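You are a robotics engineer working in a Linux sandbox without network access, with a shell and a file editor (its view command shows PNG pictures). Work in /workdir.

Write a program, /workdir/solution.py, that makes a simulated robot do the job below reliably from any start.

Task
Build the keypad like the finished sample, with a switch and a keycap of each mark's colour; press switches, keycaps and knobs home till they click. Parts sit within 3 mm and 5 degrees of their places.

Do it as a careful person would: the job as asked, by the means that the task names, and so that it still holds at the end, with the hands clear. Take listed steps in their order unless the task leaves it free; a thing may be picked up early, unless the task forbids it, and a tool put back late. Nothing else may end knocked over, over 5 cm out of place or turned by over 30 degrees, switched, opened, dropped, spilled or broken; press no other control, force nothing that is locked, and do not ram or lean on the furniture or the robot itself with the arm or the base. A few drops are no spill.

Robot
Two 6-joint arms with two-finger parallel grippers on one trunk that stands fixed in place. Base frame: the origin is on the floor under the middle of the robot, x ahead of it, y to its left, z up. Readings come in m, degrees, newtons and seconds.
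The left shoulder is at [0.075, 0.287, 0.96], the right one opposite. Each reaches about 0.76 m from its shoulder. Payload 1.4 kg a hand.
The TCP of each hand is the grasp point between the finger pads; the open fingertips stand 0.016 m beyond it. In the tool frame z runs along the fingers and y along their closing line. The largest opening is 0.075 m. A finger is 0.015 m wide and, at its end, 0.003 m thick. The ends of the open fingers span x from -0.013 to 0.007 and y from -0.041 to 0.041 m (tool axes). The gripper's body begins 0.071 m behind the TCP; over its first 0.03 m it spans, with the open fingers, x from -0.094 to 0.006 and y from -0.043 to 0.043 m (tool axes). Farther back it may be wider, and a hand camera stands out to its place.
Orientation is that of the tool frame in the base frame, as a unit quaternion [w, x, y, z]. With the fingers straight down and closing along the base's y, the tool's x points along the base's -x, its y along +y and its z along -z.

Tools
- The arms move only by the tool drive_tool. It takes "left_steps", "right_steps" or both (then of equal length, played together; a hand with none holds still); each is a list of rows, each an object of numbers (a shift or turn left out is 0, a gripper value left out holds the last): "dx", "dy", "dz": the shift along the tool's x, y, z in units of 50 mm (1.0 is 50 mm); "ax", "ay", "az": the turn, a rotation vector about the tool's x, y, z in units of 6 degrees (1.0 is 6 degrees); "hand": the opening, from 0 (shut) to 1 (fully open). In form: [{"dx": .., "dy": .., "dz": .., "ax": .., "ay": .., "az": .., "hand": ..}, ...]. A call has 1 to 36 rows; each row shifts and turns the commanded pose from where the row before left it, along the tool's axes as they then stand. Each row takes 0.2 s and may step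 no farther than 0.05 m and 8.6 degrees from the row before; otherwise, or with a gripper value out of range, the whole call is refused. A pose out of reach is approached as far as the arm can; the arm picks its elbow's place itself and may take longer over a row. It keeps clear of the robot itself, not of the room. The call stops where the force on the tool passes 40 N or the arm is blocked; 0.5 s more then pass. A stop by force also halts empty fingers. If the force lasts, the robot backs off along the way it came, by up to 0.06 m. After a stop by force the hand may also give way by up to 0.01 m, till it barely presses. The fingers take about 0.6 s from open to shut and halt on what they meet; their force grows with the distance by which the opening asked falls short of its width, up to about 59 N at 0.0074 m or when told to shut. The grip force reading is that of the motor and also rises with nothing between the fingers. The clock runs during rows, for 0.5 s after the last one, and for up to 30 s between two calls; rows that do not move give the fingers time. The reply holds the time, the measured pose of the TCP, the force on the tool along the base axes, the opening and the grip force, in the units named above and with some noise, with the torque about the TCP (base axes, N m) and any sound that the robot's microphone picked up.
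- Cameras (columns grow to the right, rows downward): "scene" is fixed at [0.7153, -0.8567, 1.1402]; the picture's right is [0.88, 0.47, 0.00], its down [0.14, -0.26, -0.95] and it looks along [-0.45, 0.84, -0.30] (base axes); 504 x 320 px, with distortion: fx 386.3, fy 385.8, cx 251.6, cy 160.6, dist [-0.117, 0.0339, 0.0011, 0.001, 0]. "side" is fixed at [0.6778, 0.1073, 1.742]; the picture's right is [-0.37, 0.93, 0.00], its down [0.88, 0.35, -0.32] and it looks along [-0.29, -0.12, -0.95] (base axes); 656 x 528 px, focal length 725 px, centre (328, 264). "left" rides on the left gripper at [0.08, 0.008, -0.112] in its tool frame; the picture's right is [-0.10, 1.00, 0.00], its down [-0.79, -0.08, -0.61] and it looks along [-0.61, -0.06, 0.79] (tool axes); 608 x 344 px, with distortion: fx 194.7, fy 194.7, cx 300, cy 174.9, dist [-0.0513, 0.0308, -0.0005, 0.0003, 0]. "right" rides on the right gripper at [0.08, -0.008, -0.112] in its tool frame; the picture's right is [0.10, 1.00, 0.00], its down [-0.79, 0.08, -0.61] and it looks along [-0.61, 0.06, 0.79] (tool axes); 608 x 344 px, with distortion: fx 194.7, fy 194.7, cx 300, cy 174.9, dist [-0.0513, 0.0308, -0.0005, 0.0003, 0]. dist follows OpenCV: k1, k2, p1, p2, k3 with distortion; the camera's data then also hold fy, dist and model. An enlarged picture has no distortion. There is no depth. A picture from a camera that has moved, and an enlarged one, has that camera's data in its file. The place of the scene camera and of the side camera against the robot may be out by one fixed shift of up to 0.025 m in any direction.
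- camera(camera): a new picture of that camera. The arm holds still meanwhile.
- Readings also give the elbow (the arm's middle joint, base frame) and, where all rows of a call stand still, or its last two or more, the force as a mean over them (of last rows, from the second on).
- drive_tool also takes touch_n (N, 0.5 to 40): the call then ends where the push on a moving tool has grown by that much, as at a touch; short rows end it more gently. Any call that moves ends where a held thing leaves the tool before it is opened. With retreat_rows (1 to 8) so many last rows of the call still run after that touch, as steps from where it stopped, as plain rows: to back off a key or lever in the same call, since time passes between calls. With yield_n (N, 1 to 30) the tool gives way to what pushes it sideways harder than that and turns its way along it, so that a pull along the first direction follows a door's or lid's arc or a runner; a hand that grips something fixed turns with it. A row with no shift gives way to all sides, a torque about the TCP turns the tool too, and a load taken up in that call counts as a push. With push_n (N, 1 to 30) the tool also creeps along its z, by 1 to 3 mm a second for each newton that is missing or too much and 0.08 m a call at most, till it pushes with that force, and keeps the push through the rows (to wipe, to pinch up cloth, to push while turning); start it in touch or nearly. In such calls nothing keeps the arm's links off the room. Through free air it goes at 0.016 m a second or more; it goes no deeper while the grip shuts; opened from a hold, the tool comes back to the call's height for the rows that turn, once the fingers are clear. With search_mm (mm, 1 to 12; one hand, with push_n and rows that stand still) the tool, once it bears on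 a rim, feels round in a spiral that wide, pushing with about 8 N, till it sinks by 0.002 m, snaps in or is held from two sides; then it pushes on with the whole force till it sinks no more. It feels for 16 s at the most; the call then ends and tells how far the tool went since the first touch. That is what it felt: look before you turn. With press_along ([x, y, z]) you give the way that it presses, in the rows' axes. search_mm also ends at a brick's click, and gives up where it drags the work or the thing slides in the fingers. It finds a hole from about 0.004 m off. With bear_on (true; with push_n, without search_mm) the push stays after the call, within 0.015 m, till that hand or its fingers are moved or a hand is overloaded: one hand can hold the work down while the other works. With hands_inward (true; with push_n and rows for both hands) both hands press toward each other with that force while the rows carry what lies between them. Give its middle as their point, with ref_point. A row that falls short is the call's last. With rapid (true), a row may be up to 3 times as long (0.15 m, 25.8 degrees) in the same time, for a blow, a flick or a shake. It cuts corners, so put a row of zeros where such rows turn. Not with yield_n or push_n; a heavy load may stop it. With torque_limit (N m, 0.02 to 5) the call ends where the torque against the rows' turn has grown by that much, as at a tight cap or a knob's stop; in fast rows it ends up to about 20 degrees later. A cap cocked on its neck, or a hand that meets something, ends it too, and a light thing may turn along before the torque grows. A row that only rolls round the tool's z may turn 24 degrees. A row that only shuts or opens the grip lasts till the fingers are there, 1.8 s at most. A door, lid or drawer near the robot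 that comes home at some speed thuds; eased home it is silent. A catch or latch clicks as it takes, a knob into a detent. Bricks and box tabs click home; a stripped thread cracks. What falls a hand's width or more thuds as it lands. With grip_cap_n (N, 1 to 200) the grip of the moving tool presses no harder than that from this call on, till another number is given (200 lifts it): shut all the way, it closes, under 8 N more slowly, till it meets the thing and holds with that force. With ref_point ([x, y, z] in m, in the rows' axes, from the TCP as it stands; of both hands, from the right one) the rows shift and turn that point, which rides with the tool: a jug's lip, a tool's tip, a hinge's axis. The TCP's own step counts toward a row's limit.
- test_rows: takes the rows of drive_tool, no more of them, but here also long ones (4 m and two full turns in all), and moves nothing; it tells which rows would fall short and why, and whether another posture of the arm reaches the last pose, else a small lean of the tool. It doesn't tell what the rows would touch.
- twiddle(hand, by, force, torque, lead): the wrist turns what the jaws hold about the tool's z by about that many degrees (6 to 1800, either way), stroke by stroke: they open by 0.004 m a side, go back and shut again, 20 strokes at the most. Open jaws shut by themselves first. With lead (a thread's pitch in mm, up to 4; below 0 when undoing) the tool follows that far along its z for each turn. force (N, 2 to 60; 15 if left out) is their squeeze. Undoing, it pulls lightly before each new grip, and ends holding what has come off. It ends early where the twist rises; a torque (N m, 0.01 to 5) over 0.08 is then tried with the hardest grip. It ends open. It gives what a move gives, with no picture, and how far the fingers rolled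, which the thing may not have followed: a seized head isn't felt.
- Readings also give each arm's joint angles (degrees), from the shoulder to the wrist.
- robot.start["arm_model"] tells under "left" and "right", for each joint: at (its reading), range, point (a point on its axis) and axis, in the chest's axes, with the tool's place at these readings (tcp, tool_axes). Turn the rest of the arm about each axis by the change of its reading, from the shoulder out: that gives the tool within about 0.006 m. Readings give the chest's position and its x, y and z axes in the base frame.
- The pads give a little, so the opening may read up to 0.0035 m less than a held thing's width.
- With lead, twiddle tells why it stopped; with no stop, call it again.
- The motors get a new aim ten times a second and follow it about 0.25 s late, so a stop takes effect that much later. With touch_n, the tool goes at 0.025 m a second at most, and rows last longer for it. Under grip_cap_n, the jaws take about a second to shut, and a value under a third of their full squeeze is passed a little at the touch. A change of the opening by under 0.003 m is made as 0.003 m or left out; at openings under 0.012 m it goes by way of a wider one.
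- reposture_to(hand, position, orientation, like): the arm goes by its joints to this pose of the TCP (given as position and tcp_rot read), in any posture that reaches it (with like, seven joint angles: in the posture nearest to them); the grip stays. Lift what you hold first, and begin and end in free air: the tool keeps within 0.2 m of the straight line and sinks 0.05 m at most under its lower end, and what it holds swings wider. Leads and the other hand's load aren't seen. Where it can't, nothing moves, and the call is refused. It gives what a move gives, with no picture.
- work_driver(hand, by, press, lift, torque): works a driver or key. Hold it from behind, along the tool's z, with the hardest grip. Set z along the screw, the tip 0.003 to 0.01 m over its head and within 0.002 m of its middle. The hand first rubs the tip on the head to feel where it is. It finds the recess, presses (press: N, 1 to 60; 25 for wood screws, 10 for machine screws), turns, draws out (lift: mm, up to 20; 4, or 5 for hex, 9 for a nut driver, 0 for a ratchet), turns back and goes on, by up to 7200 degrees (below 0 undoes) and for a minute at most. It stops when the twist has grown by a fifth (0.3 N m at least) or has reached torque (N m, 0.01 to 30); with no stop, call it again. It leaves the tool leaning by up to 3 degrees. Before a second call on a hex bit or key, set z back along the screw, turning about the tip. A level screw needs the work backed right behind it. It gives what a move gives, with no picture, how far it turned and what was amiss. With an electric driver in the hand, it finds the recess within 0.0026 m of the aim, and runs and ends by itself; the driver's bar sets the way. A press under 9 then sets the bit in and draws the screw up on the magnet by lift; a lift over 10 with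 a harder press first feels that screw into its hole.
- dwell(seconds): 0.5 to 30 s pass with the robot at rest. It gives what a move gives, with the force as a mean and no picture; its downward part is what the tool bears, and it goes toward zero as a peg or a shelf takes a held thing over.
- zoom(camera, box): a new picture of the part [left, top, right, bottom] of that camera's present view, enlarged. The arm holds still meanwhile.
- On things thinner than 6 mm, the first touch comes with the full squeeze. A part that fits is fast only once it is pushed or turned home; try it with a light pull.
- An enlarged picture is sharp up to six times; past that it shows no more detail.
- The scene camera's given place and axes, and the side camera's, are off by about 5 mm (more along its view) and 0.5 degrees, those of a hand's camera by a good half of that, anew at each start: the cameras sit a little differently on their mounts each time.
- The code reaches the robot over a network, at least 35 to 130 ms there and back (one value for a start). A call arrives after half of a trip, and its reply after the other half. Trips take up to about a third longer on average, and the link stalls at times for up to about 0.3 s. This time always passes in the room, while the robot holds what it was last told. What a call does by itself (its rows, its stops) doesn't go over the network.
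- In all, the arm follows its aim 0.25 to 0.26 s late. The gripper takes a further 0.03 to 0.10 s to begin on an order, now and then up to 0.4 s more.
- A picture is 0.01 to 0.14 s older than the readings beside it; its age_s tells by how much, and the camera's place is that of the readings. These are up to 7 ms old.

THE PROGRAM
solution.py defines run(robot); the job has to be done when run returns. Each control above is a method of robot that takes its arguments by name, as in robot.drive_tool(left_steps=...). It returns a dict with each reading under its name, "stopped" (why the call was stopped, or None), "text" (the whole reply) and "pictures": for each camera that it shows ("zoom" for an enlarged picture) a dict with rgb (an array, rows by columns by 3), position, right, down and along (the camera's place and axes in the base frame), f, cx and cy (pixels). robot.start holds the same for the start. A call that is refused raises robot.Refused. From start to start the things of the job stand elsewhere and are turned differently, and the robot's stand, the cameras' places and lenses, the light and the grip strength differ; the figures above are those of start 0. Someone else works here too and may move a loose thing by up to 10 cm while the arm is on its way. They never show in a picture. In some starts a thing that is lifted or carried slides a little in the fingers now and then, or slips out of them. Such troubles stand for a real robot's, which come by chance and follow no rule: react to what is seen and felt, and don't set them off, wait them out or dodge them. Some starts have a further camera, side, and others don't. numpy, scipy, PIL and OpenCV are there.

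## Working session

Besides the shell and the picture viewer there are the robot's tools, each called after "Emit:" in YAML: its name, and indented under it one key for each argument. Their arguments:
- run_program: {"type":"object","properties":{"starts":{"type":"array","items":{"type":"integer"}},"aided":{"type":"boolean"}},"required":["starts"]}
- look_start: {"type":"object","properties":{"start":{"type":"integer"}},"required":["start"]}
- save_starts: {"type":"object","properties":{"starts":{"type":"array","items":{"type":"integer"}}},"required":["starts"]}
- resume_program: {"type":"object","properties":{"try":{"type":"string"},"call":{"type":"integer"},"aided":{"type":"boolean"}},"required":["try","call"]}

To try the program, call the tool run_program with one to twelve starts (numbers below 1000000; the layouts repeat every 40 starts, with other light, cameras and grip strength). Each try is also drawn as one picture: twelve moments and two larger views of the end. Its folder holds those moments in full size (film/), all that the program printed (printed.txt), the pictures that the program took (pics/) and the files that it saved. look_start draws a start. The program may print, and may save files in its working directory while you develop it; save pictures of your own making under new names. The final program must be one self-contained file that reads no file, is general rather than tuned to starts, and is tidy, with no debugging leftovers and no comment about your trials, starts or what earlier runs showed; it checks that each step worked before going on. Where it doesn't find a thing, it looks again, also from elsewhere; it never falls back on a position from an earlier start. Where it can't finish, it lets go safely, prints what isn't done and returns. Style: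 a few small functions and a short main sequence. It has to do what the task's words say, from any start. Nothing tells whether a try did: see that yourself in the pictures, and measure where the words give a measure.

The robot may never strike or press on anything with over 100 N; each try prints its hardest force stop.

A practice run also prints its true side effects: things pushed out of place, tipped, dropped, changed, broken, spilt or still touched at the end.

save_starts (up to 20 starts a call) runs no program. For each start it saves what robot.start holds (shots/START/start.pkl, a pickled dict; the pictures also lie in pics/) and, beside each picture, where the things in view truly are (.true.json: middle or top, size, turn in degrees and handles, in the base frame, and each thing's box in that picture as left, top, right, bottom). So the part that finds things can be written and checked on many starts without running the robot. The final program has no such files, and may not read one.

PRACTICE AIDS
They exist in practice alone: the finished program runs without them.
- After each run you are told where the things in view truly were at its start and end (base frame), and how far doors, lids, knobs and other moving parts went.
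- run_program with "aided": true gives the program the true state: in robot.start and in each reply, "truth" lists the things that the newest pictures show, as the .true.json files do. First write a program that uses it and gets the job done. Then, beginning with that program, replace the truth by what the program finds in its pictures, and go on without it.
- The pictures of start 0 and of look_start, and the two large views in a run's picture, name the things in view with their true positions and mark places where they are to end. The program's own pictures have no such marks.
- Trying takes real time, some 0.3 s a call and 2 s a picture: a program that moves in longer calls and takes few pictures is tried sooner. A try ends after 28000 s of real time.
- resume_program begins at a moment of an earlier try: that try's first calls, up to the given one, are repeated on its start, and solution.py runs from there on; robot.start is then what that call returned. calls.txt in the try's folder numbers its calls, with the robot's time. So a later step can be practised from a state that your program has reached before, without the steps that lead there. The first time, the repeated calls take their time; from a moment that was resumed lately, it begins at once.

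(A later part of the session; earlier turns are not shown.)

```bash
cd /workdir; sed -n 420,860p dev/prog.py
```

```text
    top = cv2.remap(view.smooth, view.pixel(points).astype(np.float32), None, cv2.INTER_LINEAR)
    field = cv2.copyMakeBorder(grain(top, 1.2) * seen[..., None], *[50] * 4, cv2.BORDER_CONSTANT)
    rim = np.array([(x, 24 * s, 0, 1) for x in range(-90, 91, 3) for s in (-1, 1)]
                   + [(93 * s, y, 1, 0) for y in np.arange(-21, 22, 1.5) for s in (-1, 1)])
    best, yaws = np.zeros(xs.shape), np.zeros(xs.shape)
    for yaw, scale in product(np.arange(0, 180, 5) * DEG, (0.92, 1.0, 1.08)):
        R = rot(yaw * UP)[:2, :2]
        image, (x, y) = stencil(rim[:, :2] @ R.T * scale * MM / cell, rim[:, 2:] @ R.T)
        score = cv2.matchTemplate(field, image, cv2.TM_CCORR)[50 + y:, 50 + x:][:xs.shape[0], :xs.shape[1]]
        yaws[score > best], best = yaw, np.maximum(best, score)
    for _ in range(8):
        at = np.unravel_index(best.argmax(), best.shape)
        if best[at] < 0.2:
            break
        yield xs[at], ys[at], yaws[at]
        best[np.hypot(xs - xs[at], ys - ys[at]) < 0.02] = 0


def coloured(view, pose):
    """Whether several colours show within the outline of a keypad."""
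    hues = view.hues[view.mask([prism(58, 24, 0, 20)], pose)]
    shown = [np.sum(hue_gap(hues, hue) < 12) > 12 * (view.scale(pose.p) * MM) ** 2 for hue in HUES.values()]
    return sum(shown) >= 4


def find_slabs(view, shapes):
    """The best fit in a picture, as (pose, quality), of each of the named shapes that it shows."""
    fits = []
    for (x, y, yaw), (name, shape) in product(slab_outlines(view), shapes.items()):
        for half_turn in (0,) if name == "bezel" else (0, np.pi):
            guess = flat(x, y, CASE_FOOT, yaw + half_turn)
            pose = view.align(shape, [guess.turned(k * DEG) for k in (-3, 0, 3)], 14)
            pose, quality = view.refine(shape, pose, 0.015, 3 * DEG, (10, 8, 6, 4, 3, 2))
            if abs(pose.p[2] - TABLE) < 0.04 and pose.lean < 9 * DEG and (name == "bezel") != coloured(view, pose):
                fits.append((quality * view.shows(pose @ shape[0].points + 0.015 * UP).mean() ** 0.3, name, pose))
    found = {}
    for quality, name, pose in sorted(fits, key=lambda fit: -fit[0]):
        if quality > 0.5 and name not in found and all(apart(pose, other) > 0.045 for other, _ in found.values()):
            found[name] = pose, quality
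    return found


def colour_spots(view, covered):
    """Places on the table where the picture shows a patch of colour of about a part's size."""
    hues = np.where(covered, np.nan, view.hues)
    spots = []
    for hue, spread in ((0, 14), (42, 28), (134, 45), (218, 25), (268, 25)):
        mask = cv2.morphologyEx((hue_gap(hues, hue) <= spread).astype(np.uint8), cv2.MORPH_CLOSE, np.ones((3, 3)))
        _, _, stats, middles = cv2.connectedComponentsWithStats(mask)
        for (_, _, w, h, area), middle in zip(stats[1:], middles[1:]):
            spot = view.ground(middle, TABLE + 0.007)
            scale = view.scale(spot) * MM
            inside = np.all((spot[:2] > AREA[0]) & (spot[:2] < AREA[1]))
            if inside and area > max(20, 35 * scale ** 2) and max(w, h) < 70 * scale:
                spots.append(spot)
    return spots


def doubt(kind):
    """How far a part at rest may be turned from where it is expected, about its three axes."""
    return np.array([1.2, 4 if kind.toppled else 1.2, 0.01 if kind.turns > 4 else 4]) * DEG


def fit_part(view, kind, spot, quarter=0, propped=False):
    """A part of a given sort, turned within one quarter of the circle, fitted to a spot of colour; or None."""
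    yaws = [0] if kind.turns > 4 else range(90 * quarter, 90 * quarter + 90, 9)
    reach = int(9 * MM * view.scale(spot)) + 2
    pose = view.align(kind.shape, [flat(*spot[:2], TABLE, yaw * DEG) for yaw in yaws], reach)
    sway = doubt(kind) + propped * np.array([PROPPED, PROPPED, 0])
    pose, quality = view.refine(kind.shape, pose, 0.01, sway, (6, 4, 3, 2) if reach > 20 or propped else (4, 3, 2))
    hue, brass = view.hue(kind.shape, pose, 0.12 if kind.toppled else 0.25), kind.name == "knob"
    if quality < 0.4 or np.isnan(hue) or brass and hue_gap(hue, BRASS) > 7 or propped and pose.lean < PROPPED:
        return None
    if kind.hollow and kind.turns > 1 and not view.backing(kind.shape, pose) > 0.55:
        return None
    return Part(kind, "brass" if brass else min(HUES, key=lambda name: hue_gap(HUES[name], hue)), pose, quality)


def merit(view, part, stain):
    """How well a part explains a patch of colour: by its edges, by the pixels that it covers and by its hollow."""
    shape, pose = part.kind.shape, part.pose
    painted = view.mask(shape, pose)
    if part.kind.name == "switch":
        base, body = (norm(pose @ solid.points.mean(0) - view.pose.p) for solid in shape[:2])
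        painted = view.mask(shape[1:], pose) & ~(view.mask(shape[:1], pose) & (base < body))
    hollow = np.nan_to_num(view.backing(shape, pose) - 0.35) if part.kind.hollow else 0.0
    return part.quality + np.sum(painted & stain) / np.sum(painted | stain) + 0.4 * hollow - 0.6 * pose.lean


def identify(view, spot, upset):
    """The part at a spot of colour, if any. Those that are upset, given by name and colour, may lie any way up."""
    part = fit_part(view, SWITCH, spot) or surest(fit_part(view, kind, spot) for kind in (KEYCAP, KNOB))
    hue = view.hue([prism(6, 6, -3, 3)], Pose(spot), 0.1)
    names = {name for name, colour in upset if hue_gap(hue, HUES.get(colour, BRASS)) < 15}
    if names:
        stain = (hue_gap(view.hues, hue) < 18) & view.mask([prism(14, 14, -7, 14, 14)], Pose(spot))
        parts = [part] + [fit_part(view, kind, spot, quarter) for kind in TOPPLED if kind.name in names
                          for quarter in range(4 if kind.turns == 1 else 1)]
        parts += [fit_part(view, kind, spot, propped=True) for kind in (SWITCH, KEYCAP, KNOB) if kind.name in names]
        part = max(filter(None, parts), key=lambda part: merit(view, part, stain), default=None)
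    return part and replace(part, quality=part.quality * min(1.0, view.scale(spot) / 2500) ** 0.5)


def surest(parts):
    return max(filter(None, parts), key=lambda part: part.quality, default=None)


def find_parts(view, covered, upset):
    """The small parts in a picture. Upset ones may touch others, so the colour that is left over is tried again."""
    parts = []
    for _ in range(2 if upset else 1):
        found = filter(None, (identify(view, spot, upset) for spot in colour_spots(view, covered)))
        for part in sorted(found, key=lambda part: -part.quality):
            if all(apart(part.pose, other.pose) > 0.014 for other in parts):
                parts.append(part)
                covered = covered | widened(view.mask(part.kind.shape, part.pose))
    return parts


def widened(mask):
    return cv2.dilate(mask.astype(np.uint8), np.ones((3, 3))) > 0


# ---------------------------------------------------------------- the arms

BASES = {"left": np.array([0.06, 0.3, 0.96]), "right": np.array([0.06, -0.3, 0.96])}
STIFFNESS = np.array([80, 80, 80, 10, 10, 10.0])
TIP = np.array([6.3, 0, 15.7]) * MM
FULL_OPENING = 0.075
USUAL_LAG = np.array([0, 0, -3 * MM, 0, 0, 0])
LAG_RANGE = np.r_[[8 * MM] * 3, [5 * DEG] * 3]
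CLEAR = TABLE + 0.065


def tool(heading, tilt):
    """The hand's axes with the fingers down, then swung by tilt towards the heading."""
    return rot(heading * UP) @ rot([0, -tilt, 0]) @ np.diag([-1.0, 1, -1])


def wrist_for(side, pose):
    """The wrist's place from the shoulder, and the angle by which the arm is swung to the left."""
    wrist = pose @ [-0.044, 0, -0.1662] - BASES[side]
    return wrist, np.arctan2(wrist[1], wrist[0])


def joints_for(side, pose):
    wrist, swing = wrist_for(side, pose)
    R = rot(-swing * UP) @ pose.R
    yaw, pitch = np.arcsin(np.clip(R[1, 2], -1, 1)), np.arctan2(-R[2, 2], R[0, 2])
    across = (rot([0, pitch, 0]) @ rot(yaw * UP)).T @ R[:, 1]
    out, up = np.hypot(*wrist[:2]) - 0.02 - 0.074 * np.cos(pitch), wrist[2] + 0.074 * np.sin(pitch)
    upper, fore, span = 0.264, np.hypot(0.245, 0.06), np.hypot(out, up)
    shoulder = np.pi / 2 - np.arctan2(up, out) - corner_angle(upper, span, fore)
    elbow = np.pi - corner_angle(upper, fore, span) + np.arctan2(0.06, 0.245)
    roll = np.arctan2(across[2], across[1])
    return np.array([swing, shoulder, elbow, pitch - shoulder - elbow + np.pi / 2, yaw, roll])


def corner_angle(a, b, opposite):
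    return np.arccos(np.clip((a * a + b * b - opposite * opposite) / (2 * a * b), -1, 1))


def pose_for(side, q):
    pose = Pose(BASES[side])
    for turn, link in (([0, 0, q[0]], [0.02, 0, 0]), ([0, q[1], 0], [0, 0, 0.264]),
                       ([0, q[2] - np.pi / 2, 0], [0.245, 0, 0.06]), ([0, q[3], 0], [0.074, 0, 0]),
                       ([0, 0, q[4]], [0, 0, 0]), ([q[5], 0, 0], [0.1662, 0, -0.044])):
        pose = pose @ Pose(R=rot(turn)) @ Pose(link)
    return pose @ Pose(R=rot([0, np.pi / 2, 0]))


class Arm:
    """One arm. aim is the commanded pose, tcp the one that is read, hand the best guess at the true one."""

    def __init__(self, robot, side):
        self.robot, self.side = robot, side
        self.skew, self.skews = np.zeros(3), []
        self.lag, self.shortfalls, self.balked = USUAL_LAG, 0, []
        self.holding, self.held, self.clicks, self.parked = None, None, 0, False
        self.read(robot.start)
        self.aim = self.tcp
        self.lens = picture = robot.start["pictures"][side]
        axes = Rotation.from_matrix(np.array([picture["right"], picture["down"], picture["along"]]).T)
        self.mount = self.tcp.inv @ Pose(picture["position"], axes.as_matrix())

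    def read(self, reply):
        w, x, y, z = reply[self.side + "_tcp_rot"]
        self.tcp = Pose(reply[self.side + "_position"], Rotation.from_quat([x, y, z, w]).as_matrix())
        self.opening, self.joints = reply[self.side + "_width"], list(reply[self.side + "_joint angles"])
        heard = str(reply.get("heard"))
        self.clicks += heard.count("snap") + heard.count("click") - heard.count("pop")

    def swing(self, pose):
        return rot(wrist_for(self.side, pose)[1] * UP)

    def hand_at(self, tcp):
        """The hand's true pose for one that is read. The joints' errors tilt it by a skew that swings with the arm."""
        return Pose(tcp.p, rot(self.swing(tcp) @ self.skew) @ tcp.R)

    def tcp_for(self, hand):
        return Pose(hand.p, rot(self.swing(hand) @ -self.skew) @ hand.R)

    @property
    def hand(self):
        return self.hand_at(self.tcp)

    def send(self, rows):
        reply = self.robot.drive_tool(**{self.side + "_steps": rows})
        self.read(reply)
        self.parked = False
        self.shortfalls += "out of reach" in reply["text"]
        if reply["stopped"]:
            self.aim = self.tcp
        return not reply["stopped"]

    def drive(self, path, rest=1, opening=None):
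        """Leads the aim through the poses. False if the arm was stopped on the way."""
        rows = []
        for pose in path:
            for goal in glide(self.aim, pose, 0.045, 0.14):
                row, self.aim = self.aim.inv @ goal, goal
                values = np.r_[row.p / 0.05, rotvec(row.R) / (6 * DEG)].tolist()
                rows.append(dict(zip(("dx", "dy", "dz", "ax", "ay", "az"), values)))
        rows += [{"dx": 0.0} for _ in range(rest)]
        if opening is not None:
            rows[0]["hand"] = min(1.0, opening / FULL_OPENING)
        finished = all(self.send(rows[k:k + 36]) for k in range(0, len(rows), 36))
        if self.holding and self.opening < 0.4 * self.holding.kind.width:
            self.holding = None
            raise Setback("it slipped out of the fingers")
        return finished

    def grip(self, opening):
        self.send([{"hand": min(1.0, opening / FULL_OPENING)}])

    def lift(self, height, pace=0.012):
        return self.drive(glide(self.aim, self.aim.raised(height), pace, 1))

    def settle(self):
        """Goes down in short steps until the hand no longer follows."""
        for _ in range(5):
            height = self.tcp.p[2]
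            if not self.lift(-0.007) or height - self.tcp.p[2] < 0.003:
                return

    def bottom(self, tcp):
        """The height of the lowest point of the fingers and of what they hold."""
        points = np.vstack([TIP, self.held @ self.holding.kind.points]) if self.holding else TIP[None]
        return (self.hand_at(tcp) @ points)[:, 2].min()

    def rise(self, level=CLEAR):
        if self.bottom(self.tcp) < level - 0.008:
            self.lift(level + 4 * MM - self.bottom(self.aim))

    def travel(self, hand, opening=None):
        """Rises clear of the things on the table, then swings the joints to a pose in free air."""
        goal = self.tcp_for(hand)
        for _ in range(4):
            self.rise(min(CLEAR, self.bottom(goal)) if apart(goal, self.tcp) < 0.03 else CLEAR)
            start, end = joints_for(self.side, self.aim), joints_for(self.side, goal)
            n = int(max(np.abs(end - start).max() / 0.09, norm(goal.p - self.aim.p) / 0.03)) + 1
            floors = np.linspace(self.bottom(self.aim), self.bottom(goal), n + 1)[1:]
            path = [pose_for(self.side, q) for q in np.linspace(start, end, n + 1)[1:]]
            path = [pose.raised(max(0, z - self.bottom(pose))) for pose, z in zip(path, floors)]
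            if self.drive(path, 2, opening) and self.on_aim():
                return
        self.balked.append(hand)
        raise Setback("the arm does not get there")

    def on_aim(self):
        """Whether the hand is where it was sent. If not, the aim is set anew to where it is."""
        if not self.shortfalls and norm(self.aim.p - self.tcp.p) < 0.02 and turn_between(self.aim, self.tcp) < 7 * DEG:
            return True
        self.aim, self.lag, self.shortfalls = self.tcp, USUAL_LAG, 0
        x, y, z, w = Rotation.from_matrix(self.tcp.R).as_quat().tolist()
        with suppress(self.robot.Refused):
            self.read(self.robot.reposture_to(hand=self.side, position=self.tcp.p.tolist(), orientation=[w, x, y, z],
                                              like=self.joints))
        return False

    def approach(self, hand):
        """Comes down on a pose, always by the same loop, so that the joints lag by the same amount."""
        goal = self.tcp_for(hand)
        end = Pose(goal.p + self.lag[:3], rot(self.lag[3:]) @ goal.R)
        sideways = self.swing(end)[:, 1]
        loop = ((10, 26), (10, 26), (4, 25), (0, 22), (0, 17), (0, 12), (0, 8), (0, 4), (0, 0))
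        out = [self.aim.raised(h) for h in (0.012, 0.024)] if self.aim.p[2] < end.p[2] + 0.02 else []
        if not self.drive(out + [end.moved((side * sideways + up * UP) * MM) for side, up in loop]):
            raise Setback("the arm is blocked")
        if self.shortfalls > 1:
            raise Setback("it is out of reach this way")

    def learn(self, gain, touching=False):
        """Takes note of how far the last approach ended from its aim."""
        lag = np.r_[self.aim.p - self.tcp.p, rotvec(self.aim.R @ self.tcp.R.T)]
        lag = self.lag + gain * (lag - self.lag) * ([1, 1, 0, 0, 0, 0] if touching else 1)
        self.lag = np.clip(lag, USUAL_LAG - LAG_RANGE, USUAL_LAG + LAG_RANGE)

    def yielding(self, force):
        """How far the joints give when the fingertips bear on something with a force."""
        q = joints_for(self.side, self.tcp)
        here = pose_for(self.side, q) @ TIP
        levers = np.array([pose_for(self.side, q + step) @ TIP - here for step in np.eye(6) * 1e-6]) / 1e-6
        return levers @ force / STIFFNESS

    def press(self, newtons, rub=0.0):
        """Presses straight down on what the hand touches, circling by rub, and lets off again."""
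        start, q, give = self.aim, joints_for(self.side, self.aim), self.yielding(-newtons * UP)
        give *= min(1.0, 0.14 / norm(pose_for(self.side, q + give).p - self.tcp.p))
        ramp = [pose_for(self.side, q + give * k) for k in (0.15, 0.3, 0.45, 0.6, 0.75, 0.9, 1)]
        circle = [ramp[-1].moved(rot(k * UP)[:, 0] * rub) for k in range(13 if rub else 2)]
        if not self.drive(ramp + circle + ramp[::-2] + [start], rest=0):
            self.aim = self.tcp

    def look(self, point, zoom):
        camera = self.hand @ self.mount
        whole = View(self.lens, camera)
        half = whole.size / zoom / 2
        middle = np.clip(whole.pixel(point), half, whole.size - half)
        reply = self.robot.zoom(camera=self.side, box=np.r_[middle - half, middle + half].tolist())
        if self.side + "_position" in reply:
            self.read(reply)
        return View(reply["pictures"]["zoom"], self.hand @ self.mount, placed(fingers(self.opening), self.hand))

    def level(self, pose):
        """Learns the skew from a thing that lies level and is seen at a pose. Returns how that moves what was seen."""
        before, skew = self.hand, self.skew + np.cross(pose.R[:, 2], UP) @ self.swing(self.tcp)
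        if norm(skew) < 10 * DEG:
            self.skews.append(skew)
            self.skew = np.median(self.skews[-5:], axis=0)
        return self.hand @ before.inv

    def picture_fingers(self):
        """Pictures of the fingers at three openings, each with their shape, in the hand's frame."""
        shots = []
        for opening in (0.05, 0.035, 0.02):
            self.grip(opening)
            view = self.look(self.hand @ [0, 0, 0.008], 6)
            view.pose, view.screens = self.mount, []
            shots.append((view, fingers(self.opening, [FINGER_END])))
        return shots

    def place_camera(self, shots):
        """Corrects the camera's place on the hand by where it sees the fingers."""
        guesses = [Pose(self.mount.p * k) for k in np.linspace(-0.08, 0.08, 33)]
        k, slide = best_slide([sum(view.match(shape, guess, 60)[0] for view, shape in shots) for guess in guesses])
        guess = guesses[k].moved(self.mount.R[:, :2] @ slide / shots[0][0].scale(guesses[k].p))
        offsets = [view.refine(shape, guess, MM, 0.05 * DEG, (3, 2))[0].p for view, shape in shots]
        self.mount = self.mount.moved(-np.median(offsets, axis=0))


# ---------------------------------------------------------------- what is where

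STATIONS = [("left", 0.45, 0.11), ("left", 0.48, 0.36), ("left", 0.30, 0.36), ("left", 0.30, 0.10),
            ("right", 0.46, -0.16), ("right", 0.30, -0.17),
            ("right", 0.38, -0.03), ("right", 0.48, -0.04), ("right", 0.52, -0.29), ("right", 0.38, -0.31),
            ("left", 0.38, 0.02), ("left", 0.38, 0.24), ("left", 0.52, 0.21), ("left", 0.39, 0.48)]
FIRST_ROUND = 6
SURE = 0.45
RIGID = 0.03 * DEG
FOOTPRINT = np.array([(x, y, 0) for x in np.linspace(-93, 93, 7) for y in (-24, 24)]) * MM


def track(view, shape, pose, reach, turn=0, sway=3 * DEG):
    """Finds a thing again that is expected within some metres and degrees of a pose."""
    guesses = [pose.turned(k * DEG) for k in range(-turn, turn + 1, 2)]
    guess = view.align(shape, guesses, int(reach * view.scale(pose.p)) + 4)
    if not turn:
        guess = Pose(guess.p, pose.R)
    return view.refine(shape, guess, 0.01, np.array([sway, sway, 3 * DEG]))


def track_along(view, shape, pose, sway):
    """Finds a long thing again from close by. Seen from one end, it fits almost as well a little further along."""
    first, _ = track(view, shape, pose, 0.005, sway=sway)
    fits = [view.refine(shape, Pose(first @ (x * MM, 0, 0), pose.R).turned((pose.inv @ first).yaw), 0.01,
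                        np.array([sway, sway, 3 * DEG])) for x in (0, -4, 4, -8, 8)]
    return max(fits, key=lambda fit: fit[1] + 0.04 * (fit is fits[0]))


def credit(pose, quality):
    """How far a fit of a thing that lies level is to be trusted."""
    return quality - 0.055 * pose.lean / DEG


def borne_out(view, pose, quality, share=0.3):
    """Whether a fit of a long thing is good, and enough of it is in view to trust that."""
    return quality > 0.58 and view.shows(pose @ FOOTPRINT + 0.008 * UP).mean() > share


def distance(points, side):
    return norm((points - BASES[side])[..., :2])


def nearest_side(point):
    return min(BASES, key=lambda side: distance(point, side))


def station_for(point):
    """A station from which a point of the table shows in the middle of the picture."""
    side = nearest_side(point)
    return side, point[0] - 0.3 * max(0.0, distance(point, side) - 0.3), point[1]


def box(kind):
    return prism(93 if kind is BEZEL else kind.width / MM / 2, kind.width / MM / 2, -20, kind.height / MM)


class Bench:
    """The arms, and what is known about the things on the table."""

    def __init__(self, robot):
        self.robot, self.arms = robot, {side: Arm(robot, side) for side in BASES}
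        self.loose, self.fitted, self.barred = [], [], []
        self.case = self.sample = self.site = self.berth = None
        self.sureness = {"case": 0.0, "sample": 0.0}
        self.mark_hues = [[] for _ in MARKS]
        self.colours = self.extent = None
        self.lost_at, self.vain_searches = np.array([0.45, 0.0, TABLE]), 0
        self.handled, self.upset = None, set()

    @property
    def keypad(self):
        return CASE + [solid for kind, pose in self.fitted for solid in placed(kind.shape, pose)]

    @property
    def board(self):
        return [BOARD.at(self.sample)] if self.sample else []

    @property
    def clicks(self):
        return sum(arm.clicks for arm in self.arms.values())

    def missing(self):
        """Sort, seat and colour of each part that is not yet fitted."""
        return [(*entry, colour) for entry, colour in zip(SEATS, self.colours) if entry not in self.fitted]

    def has(self, kind):
        return any(other is kind for other, _ in self.fitted)

    def begin_step(self):
```

```bash
cd /workdir; sed -n 860,1270p dev/prog.py
```

```text
    def begin_step(self):
        self.vain_searches = 0
        for arm in self.arms.values():
            arm.balked = []

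    def use(self, side):
        for arm in self.arms.values():
            if arm.side != side:
                self.park(arm)
        return self.arms[side]

    def park(self, arm):
        if not arm.parked:
            arm.travel(Pose((0.27, 1.55 * BASES[arm.side][1], 0.95), tool(0, 0)))
            arm.parked = True

    def slabs(self):
        return [(name, shape, pose) for name, shape, pose in
                (("case", self.keypad, self.case), ("sample", SAMPLE, self.sample)) if pose]

    def obstacles(self, but=None, case=True):
        solids = [box(part.kind).at(part.pose) for part in self.loose if part is not but]
        solids += [prism(96, 27, -20, 42).at(self.sample)] if self.sample else []
        solids += [prism(3, 3, 0, 33.4, x=x).at(self.case) for x in POSTS]
        if case:
            solids += placed([prism(93, 24, -20, 14)] + [box(kind).at(pose) for kind, pose in self.fitted], self.case)
        return solids

    def tall_things(self):
        solids = [solid for kind, pose in self.fitted if kind in (KEYCAP, KNOB) for solid in placed(kind.shape, pose)]
        return placed(solids, self.case)

    def agreement(self, view, case):
        """How many of the keys' places show their own colour with the case at a pose, less those that show another."""
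        tops = list(MARKS)
        for kind, pose in self.fitted:
            if kind in (SWITCH, KEYCAP):
                tops[np.abs(SOCKETS * MM - pose.p[0]).argmin()] = patch(6.5, 6.5, kind.face / MM).at(pose)
        gaps = hue_gap(patch_hues(view, case, tops), [HUES[colour] for colour in self.colours[:len(tops)]])
        return np.sum(gaps < 15) - np.sum(gaps > 25)

    def track_case(self, view, reach, turn):
        """Finds the case again in a picture. As its keys are all alike in shape, their colours have a say."""
        pose, _ = track(view, self.keypad, self.case, reach, turn)
        guesses = [pose @ Pose((k * PITCH * MM, 0, 0)) for k in (0, -1, 1, -2, 2)]
        fits = [view.refine(self.keypad, guess, 0.01, 3 * DEG) for guess in guesses]
        fits.append(track(view, self.keypad, flat(*pose.p, pose.yaw), 0.012, sway=RIGID))
        return max(fits, key=lambda fit: credit(*fit) + 0.05 * self.agreement(view, fit[0]))

    def outside(self, points):
        """How far points lie beyond the part of the table on which things were seen."""
        return np.maximum(self.extent[0] - points[..., :2], points[..., :2] - self.extent[1]).max(-1)

    def known(self, kind, colour):
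        return [part for part in self.loose if part.label == (kind.name, colour)]

    def best(self, kind, colour):
        return max(self.known(kind, colour), key=lambda part: part.quality, default=None)

    def note(self, part):
        """Enters a sighting, unless a better one of the same part is there."""
        vague = part.kind.toppled and part.quality < SURE
        twins = [other for other in self.loose if other.kind.large == part.kind.large
                 and apart(other.pose, part.pose) < (0.03 if vague or other.label == part.label else 0.012)]
        if all(other.quality < part.quality for other in twins):
            self.loose = [other for other in self.loose if other not in twins] + [part]

    def scan_slabs(self, arm, view):
        shapes = {"case": self.keypad, "sample": SAMPLE, "bezel": BEZEL.shape}
        found = find_slabs(view, shapes)
        if not found:
            return
        pose, quality = max(found.values(), key=lambda fit: fit[1])
        fix = arm.level(pose) if quality > 0.65 else Pose()
        view.pose, view.screens = fix @ view.pose, placed(view.screens, fix)
        for name, (pose, quality) in found.items():
            pose = fix @ pose
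            if any(other != name and apart(pose, at) < 0.045 and self.sureness[other] > quality
                   for other, _, at in self.slabs()):
                continue
            if name == "bezel":
                self.note(Part(BEZEL, "white", pose, 0.7 * quality))
            elif quality > self.sureness[name]:
                self.sureness[name] = quality
                setattr(self, name, pose)
            if name == "case" and quality > 0.6:
                for hues, hue in zip(self.mark_hues, patch_hues(view, pose, MARKS)):
                    hues += [hue] if np.isfinite(hue) else []

    def scan_slabs_again(self, view):
        """Renews the poses of the long things that a picture shows well."""
        for name, shape, pose in self.slabs():
            fit, quality = self.track_case(view, 0.03, 4) if name == "case" else track(view, shape, pose, 0.03, 4)
            if borne_out(view, fit, quality, 0.3 if name == "case" else 0.85):
                setattr(self, name, fit)
        for bezel in self.known(BEZEL, "white"):
            fit, quality = track(view, BEZEL.shape, bezel.pose, 0.03, 4)
            if borne_out(view, fit, quality):
                bezel.pose = fit

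    def covered(self, view):
        """The pixels in which no loose part is looked for. An upset part may lie on the case."""
        covered = view.mask(SAMPLE if self.sample else [], self.sample)
        for name, shape, pose in self.slabs():
            fit, quality = track(view, shape, pose, 0.03, 4)
            details = [solid for solid in shape if np.ptp(solid.points[:, 0]) < 0.03]
            only_details = name == "case" and self.upset and quality > 0.5
            covered |= view.mask(details if only_details else shape, fit if quality > 0.5 else pose)
        return widened(covered)

    def belongs(self, part):
        """Whether a sighting is likely to be a bit of the sample or of the keypad rather than a loose part."""
        for name, _, pose in self.slabs():
            at = pose.inv @ part.pose
            if np.all(np.abs(at.p[:2]) < (0.098, 0.030)):
                fitted = any(kind.name == part.kind.name and apart(seat, at) < 0.012 for kind, seat in self.fitted)
                return name == "sample" or fitted or part.quality < (0.3 if part.label in self.upset else 0.6)
        return False

    def scan_parts(self, view, sought=None):
        """Enters the small parts in a picture. If one is sought there, all that should show are first forgotten."""
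        if sought:
            self.scan_slabs_again(view)
            self.loose = [part for part in self.loose if part.kind.large or part is not sought
                          and not view.shows(part.pose.p[None], 0.015 * view.scale(part.pose.p))[0]]
        for part in find_parts(view, self.covered(view), self.upset):
            self.note(part)
        self.loose = [part for part in self.loose if not self.belongs(part)]

    def visit(self, station, height=0.92):
        side, x, y = station
        arm, tilt = self.use(side), np.clip((distance(np.array([x, y, 0]), side) - 0.34) * 3.0, 0, 0.75)
        arm.travel(Pose((x, y, height), tool(0, tilt)), None if arm.holding else 0.05)
        view = arm.look(arm.hand @ [0.08, 0, 0.2], 1.7)
        self.scan_slabs(arm, view)
        self.scan_parts(view)
        return arm

    def search(self, found, near):
        """Looks from station after station, the nearest first, until something is found."""
        for station in sorted(STATIONS, key=lambda station: norm(np.subtract(station[1:], station_for(near)[1:]))):
            if found():
                break
            self.visit(station)
        return found()

    def lose_case(self):
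        self.lost_at, self.case, self.sureness["case"] = self.case.p, None, 0.0

    def find_case(self):
        if not self.search(lambda: self.case, self.lost_at):
            self.vain_searches += 1
            raise Setback("the case is not to be seen")

    def locate(self, kind, colour):
        """The best sighting of a part, which is looked for if there is none. Failing that, the case has to move on."""
        self.find_case()
        self.handled = kind.name, colour
        if not self.known(kind, colour):
            self.look_for(kind, colour)
        if not self.known(kind, colour):
            self.barred, self.berth = [prism(105, 36, -30, 30).at(self.case)], None
            self.vain_searches += 1
            raise Setback("it is not to be seen")
        return self.best(kind, colour)

    def look_for(self, kind, colour):
        """Searches for a part, first from close by if it was upset. It may have been taken for another one."""
        upset = (kind.name, colour) in self.upset
        for part in self.loose:
            part.quality *= 1 if part.kind.large else 0.6
        if upset:
            with suppress(Setback):
                self.visit((nearest_side(self.lost_at), min(self.lost_at[0] + 0.02, 0.55), self.lost_at[1]), 0.84)
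        self.search(lambda: any(part.quality > SURE * upset for part in self.known(kind, colour)), self.lost_at)


def patch_hues(view, case, patches):
    seen = view.shows(case @ [solid.points.mean(0) for solid in patches], 8)
    return np.array([view.hue([solid], case) if shown else np.nan for solid, shown in zip(patches, seen)])


def survey(bench):
    """Maps the table, finds each camera's place on its hand and reads the colours of the marks."""
    shots = {side: [] for side in BASES}
    for k, station in enumerate(STATIONS):
        if k >= FIRST_ROUND and bench.case and bench.sample and all(bench.mark_hues):
            break
        arm = bench.visit(station)
        if len(shots[arm.side]) < 6:
            shots[arm.side] += arm.picture_fingers()
    for side, arm in bench.arms.items():
        arm.place_camera(shots[side])
    if not bench.case or sum(not hues for hues in bench.mark_hues) > 1:
        raise Setback("the case and its marks are not to be seen")
    gaps = [[np.sum(hue_gap(np.array(hues), hue)) for hue in HUES.values()] for hues in bench.mark_hues]
    bench.colours = [list(HUES)[k] for k in linear_sum_assignment(gaps)[1]] * 2 + ["white", "brass", "brass"]
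    points = [pose @ corner for _, _, pose in bench.slabs() for corner in FOOTPRINT]
    points += [part.pose.p for part in bench.loose if part.quality > SURE]
    bench.extent = np.min(points, axis=0)[:2], np.max(points, axis=0)[:2]


# ---------------------------------------------------------------- choosing a grasp

HOVER = 0.058
STOP_COST = 3
WIDEST = np.array([(119, 0, -117), (55, 0, -95), (8, -75, -80), (8, 75, -80), (-98, -72, -80), (-98, 72, -80)]) * MM
CROSSBEAM = prism(150, 900, 0, 868)
NO_PADS = np.zeros((0, 3))
BULK = np.array([(x, y, z) for x, z in ((103, -93), (119, -117), (63, -120)) for y in range(-28, 29, 14)]
                + [(x, y, -66) for x in (-98, -72, -45, 8) for y in range(-46, 47, 23)]) * MM


@dataclass
class Grasp:
    cost: float
    arm: Arm
    part: Part
    pose: Pose      # of the part as it lies
    hand: Pose      # in the frame of that pose
    width: float    # of the part between the fingers
    target: Pose    # of that pose: in the case's frame for a seat, in the base frame for a stop on the table
    stop: bool


def hand_on(kind, tilt, shift=0.0, heading=0.0):
    """The hand's pose on a part. With no heading it closes along the part's y."""
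    R, side = tool(0, tilt), 1 if tilt >= 0 else -1
    lowest = np.array([1 + 5.3 * side, 0, 15.7]) * MM
    return flat(0, 0, 0, heading) @ Pose([-shift - side * 5.5 * MM * np.cos(tilt) ** 6, 0, kind.grip] - R @ lowest, R)


def opening_for(width):
    return width + (0.011 if 0.01 < width < 0.04 else 0.016)


def finger_points(opening):
    return np.array([(7 - u * (12 + 22.5 * v), side * (opening / MM / 2 + w * (2.8 + 3.7 * v)), 15.5 - 21.5 * v)
                     for u, v, w, side in product((0, 0.5, 1), np.linspace(0, 1, 9), (0, 1), (-1, 1))]) * MM


def effort(arm, hand, pads, obstacles):
    """A cost that grows as the joints near their limits, as the hand comes close to things, and where it failed."""
    tcp = arm.tcp_for(hand)
    q = np.array([joints_for(arm.side, tcp.raised(h)) for h in (0, HOVER)]).T / DEG
    spare = np.array([(q[2] - 33) / 24, (88 - abs(q[3])) / 10, (118 - abs(q[5])) / 16, (116 - q[1]) / 8]).min(1)
    points = hand @ np.vstack([BULK, pads])
    room = np.array([solid.clearance(points) for solid in obstacles] + [np.ones(len(points))])
    room[-1, :len(BULK)] = points[:len(BULK), 2] - TABLE - 6 * MM
    room = np.r_[room.min(1), CROSSBEAM.clearance(tcp @ WIDEST).min() - 3 * MM]
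    crowding = (np.clip(5 * MM - room, 0, 0.015) / (2.5 * MM)) ** 2 + 8 * np.clip(1 - room / (2 * MM), 0, 1)
    failures = sum(apart(hand, other) < 0.04 and turn_between(hand, other) < 20 * DEG for other in arm.balked)
    return 25 * np.sum(np.maximum(0, 1 - spare) ** 2) + crowding.sum() + 5 * failures


def holds(kind, stop):
    """Ways to hold a part, as the hand's pose on it, the width between the fingers and a cost."""
    tilts = (-20, -8, 8, 20, 32, 44) if kind.toppled else range(-24 if kind is BEZEL else 0, 46, 4)
    for tilt, shift in product(tilts, (0.015, 0.035) if kind is BEZEL else (0,)):
        hand, cost = hand_on(kind, tilt * DEG, shift), (0.15 if stop else 0.8) * (tilt / 10) ** 2
        yield hand, kind.width, cost
        if stop and not kind.large and not kind.toppled:
            yield hand_on(kind, tilt * DEG, 0.004), kind.width, cost + 2
        if kind.turns == 1:
            for heading in (90, 180, 270):
                yield hand_on(kind, tilt * DEG, heading=heading * DEG), kind.width, cost
        elif stop and kind.turns == 4:
            yield hand_on(kind, tilt * DEG, heading=45 * DEG), 1.4 * kind.width, cost + 8


def grasps(bench, part, at, targets, stop):
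    """For each arm and hold, the best way to take a part from a pose to a target, and the cost of its second half."""
    around, at_target = bench.obstacles(part), bench.obstacles(part, case=stop)
    poses = [at.turned(turn) for turn in turns(part.kind)]
    for arm, (hand, width, cost) in product(bench.arms.values(), holds(part.kind, stop)):
        pads = finger_points(opening_for(width))
        picks = [effort(arm, pose @ hand, pads, around) + 0.2 * turn_between(pose @ hand, arm.hand) for pose in poses]
        places = [effort(arm, (target if stop else bench.case @ target) @ hand, pads, at_target) + extra + cost
                  for target, extra in targets]
        pose, (target, _) = poses[np.argmin(picks)], targets[np.argmin(places)]
        yield Grasp(min(picks) + min(places), arm, part, pose, hand, width, target, stop), min(places)


def cheapest(ways):
    return min(ways, key=lambda grasp: grasp.cost)


def turns(kind):
    return np.arange(kind.turns) * 2 * np.pi / kind.turns


def table_grid():
    xs, ys = np.meshgrid(np.arange(*AREA[:, 0], 0.01), np.arange(*AREA[:, 1], 0.01))
    return np.c_[xs.ravel(), ys.ravel(), np.full(xs.size, TABLE)]


def strain(points, side, easy):
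    """A cost that grows as points lie beyond a distance that is easy to reach for an arm."""
    reach = distance(points, side)
    return (np.maximum(0, np.maximum(reach - easy, 0.26 - reach)) / 0.035) ** 2


def strains(points, easy):
    return np.array([strain(points, side, easy) for side in BASES])


def free_spot(bench, part, side):
    """An empty place on the table for a part, within easy reach of an arm."""
    spots, goal = table_grid(), bench.site or bench.case
    obstacles = bench.obstacles(part) + bench.board + [prism(104, 35, -30, 30).at(goal)]
    room = np.min([solid.clearance(spots + 0.004 * UP) for solid in obstacles], axis=0)
    cramped = np.maximum(0, (0.125 if part.kind.large else 0.038) - room) / 0.006
    remote = np.maximum(0, bench.outside(spots) + (0.05 if part.kind.large else 0.02)) / 0.005
    cost = cramped ** 2 + remote ** 2 + norm(spots - goal.p) + 4 * np.maximum(0, spots[:, 0] - 0.5)
    return spots[np.argmin(cost + strain(spots, side, 0.47) + 0.3 * strain(spots, nearest_side(part.pose.p), 0.5))]


def ways_aside(bench, part, side):
    """Grasps that take a part to an empty place on the table."""
    spot = free_spot(bench, part, side)
    targets = [(flat(*spot, yaw * DEG), 0) for yaw in range(-90, 91, 30)]
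    return [grasp for grasp, _ in grasps(bench, part, part.pose, targets, stop=True)]


def ways_upright(bench, part):
    """Grasps that take a toppled part to an empty place and on the way tip it towards upright."""
    spot, targets = free_spot(bench, part, nearest_side(part.pose.p)), []
    for (tip, cost), yaw in product(((64, 0), (52, 4), (40, 12), (0, 25)), range(0, 360, 30)):
        R = rot(yaw * DEG * UP) @ rot([0, -tip * DEG, 0])
        targets.append((Pose(spot - (part.kind.points @ R[2]).min() * UP, R), cost))
    return [grasp for grasp, _ in grasps(bench, part, part.pose, targets, stop=True)]


def ways_to_seat(bench, part, seat, may_stop):
    """Grasps for the way to the seat, and for a stop on the table if a new grip there may be much better."""
    if part.kind.toppled:
        return ways_upright(bench, part)
    beside = any(kind is part.kind and apart(pose, seat) < 0.025 for kind, pose in bench.fitted)
    between = beside * (30 if part.kind is KEYCAP else 4)
    targets = [(seat.turned(turn), between * abs(np.sin(turn))) for turn in turns(part.kind)]
    direct, placing = zip(*grasps(bench, part, part.pose, targets, stop=False))
    if not may_stop or cheapest(direct).cost < min(placing) + STOP_COST:
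        return direct
    detours = ways_aside(bench, part, direct[np.argmin(placing)].arm.side)
    onward = cheapest(grasp for grasp, _ in grasps(bench, part, cheapest(detours).target, targets, stop=False))
    return [*direct, *(replace(grasp, cost=grasp.cost + onward.cost + STOP_COST) for grasp in detours)]


def in_the_way(bench, centres, R):
    """For each loose part, whether it lies where the case would stand at each of the centres."""
    return np.array([(np.abs((part.pose.p - centres) @ R)[..., :2] < (0.128, 0.058)).all(-1) & (not part.kind.large)
                     for part in bench.loose])


def assembly_cost(bench, centres, R):
    """How hard it is to bring the missing parts to their seats, with the case at each of the centres."""
    costs = []
    for kind, seat, colour in bench.missing():
        fitting = strains(centres + R @ seat.p, 0.45)
        part = bench.best(kind, colour)
        picking = strains(part.pose.p, 0.48)[:, None] if part else np.zeros((2, 1))
        costs.append(np.minimum((fitting + picking).min(0), fitting.min(0) + picking.min(0) + 1.5))
    return len(SEATS) * np.mean(costs, axis=0)


def work_site(bench):
    """The place on the table where the case is best worked on; None if that is where it stands."""
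    case, centres = bench.case, table_grid() + (CASE_FOOT - TABLE) * UP
    fixed = bench.board + [prism(108, 46, -30, 30).at(part.pose) for part in bench.loose if part.kind.large]
    must_go = any(solid.clearance(case.p) < 0 for solid in bench.barred)
    best, site = assembly_cost(bench, case.p[None], case.R)[0] - 22 + 200 * must_go, None
    for turn in np.arange(-90, 91, 15) * DEG:
        R = rot((case.yaw + turn) * UP)
        rims = centres[:, None] + FOOTPRINT @ R.T
        cost = assembly_cost(bench, centres, R) + 4 * in_the_way(bench, centres, R).sum(0) + turn ** 2
        cost += np.min([strains(case @ (x * MM, 0, 0), 0.52)[:, None] + strains(centres + R[:, 0] * x * MM, 0.48)
                        for x in POSTS], axis=(0, 1))
        if bench.site:
            cost += 5 * np.minimum(1, norm(centres - bench.site.p) / 0.06 + 2 * turn_between(Pose(R=R), bench.site))
        cost[bench.outside(rims).max(1) > -0.008] = np.inf
        for solid in fixed + bench.barred:
            cost[solid.clearance(rims).min(1) < 0] = np.inf
        if cost.min() < best:
            best, site = cost.min(), Pose(centres[cost.argmin()], R)
    return site


def ways_to_site(bench):
    """Grasps on the case's posts that take it to the work site."""
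    ways, pads = [], finger_points(0.022)
    around = bench.obstacles(case=False)[:-len(POSTS)]
    for x, heading in product(POSTS, np.arange(0, 360, 15) * DEG):
        frame = flat(x * MM, 0, 0, heading)
        kind = Kind("case", placed(bench.keypad, frame.inv), 1, 0.006, 0.033, 0.018, case=frame.inv)
        part = Part(kind, "grey", bench.case @ frame, 1.0)
        on_case = [prism(3, 3, 0, 33.4, x=-x)] + [box(other).at(seat) for other, seat in bench.fitted]
        for arm, tilt in product(bench.arms.values(), np.arange(0, 46, 5) * DEG):
            hand = hand_on(kind, tilt)
            cost = 0.3 * (tilt / (10 * DEG)) ** 2 + 3 * np.cos(heading) ** 2
            for case in (bench.case, bench.site):
                cost += effort(arm, case @ frame @ hand, pads, around + placed(on_case, case))
            ways.append(Grasp(cost, arm, part, part.pose, hand, kind.width, bench.site @ frame, True))
    return ways


def case_route(bench, arm, start, goal):
    """Poses on the way of the carried case that are within reach and keep it off the sample."""
    def cost(route):
        rims = np.vstack([pose @ arm.holding.kind.case @ FOOTPRINT for pose in route])
        room = prism(96, 27, -200, 200).at(bench.sample).clearance(rims).min() if bench.sample else 1.0
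        reach = max(effort(arm, pose @ arm.held.inv, NO_PADS, []) for pose in route[::3])
```

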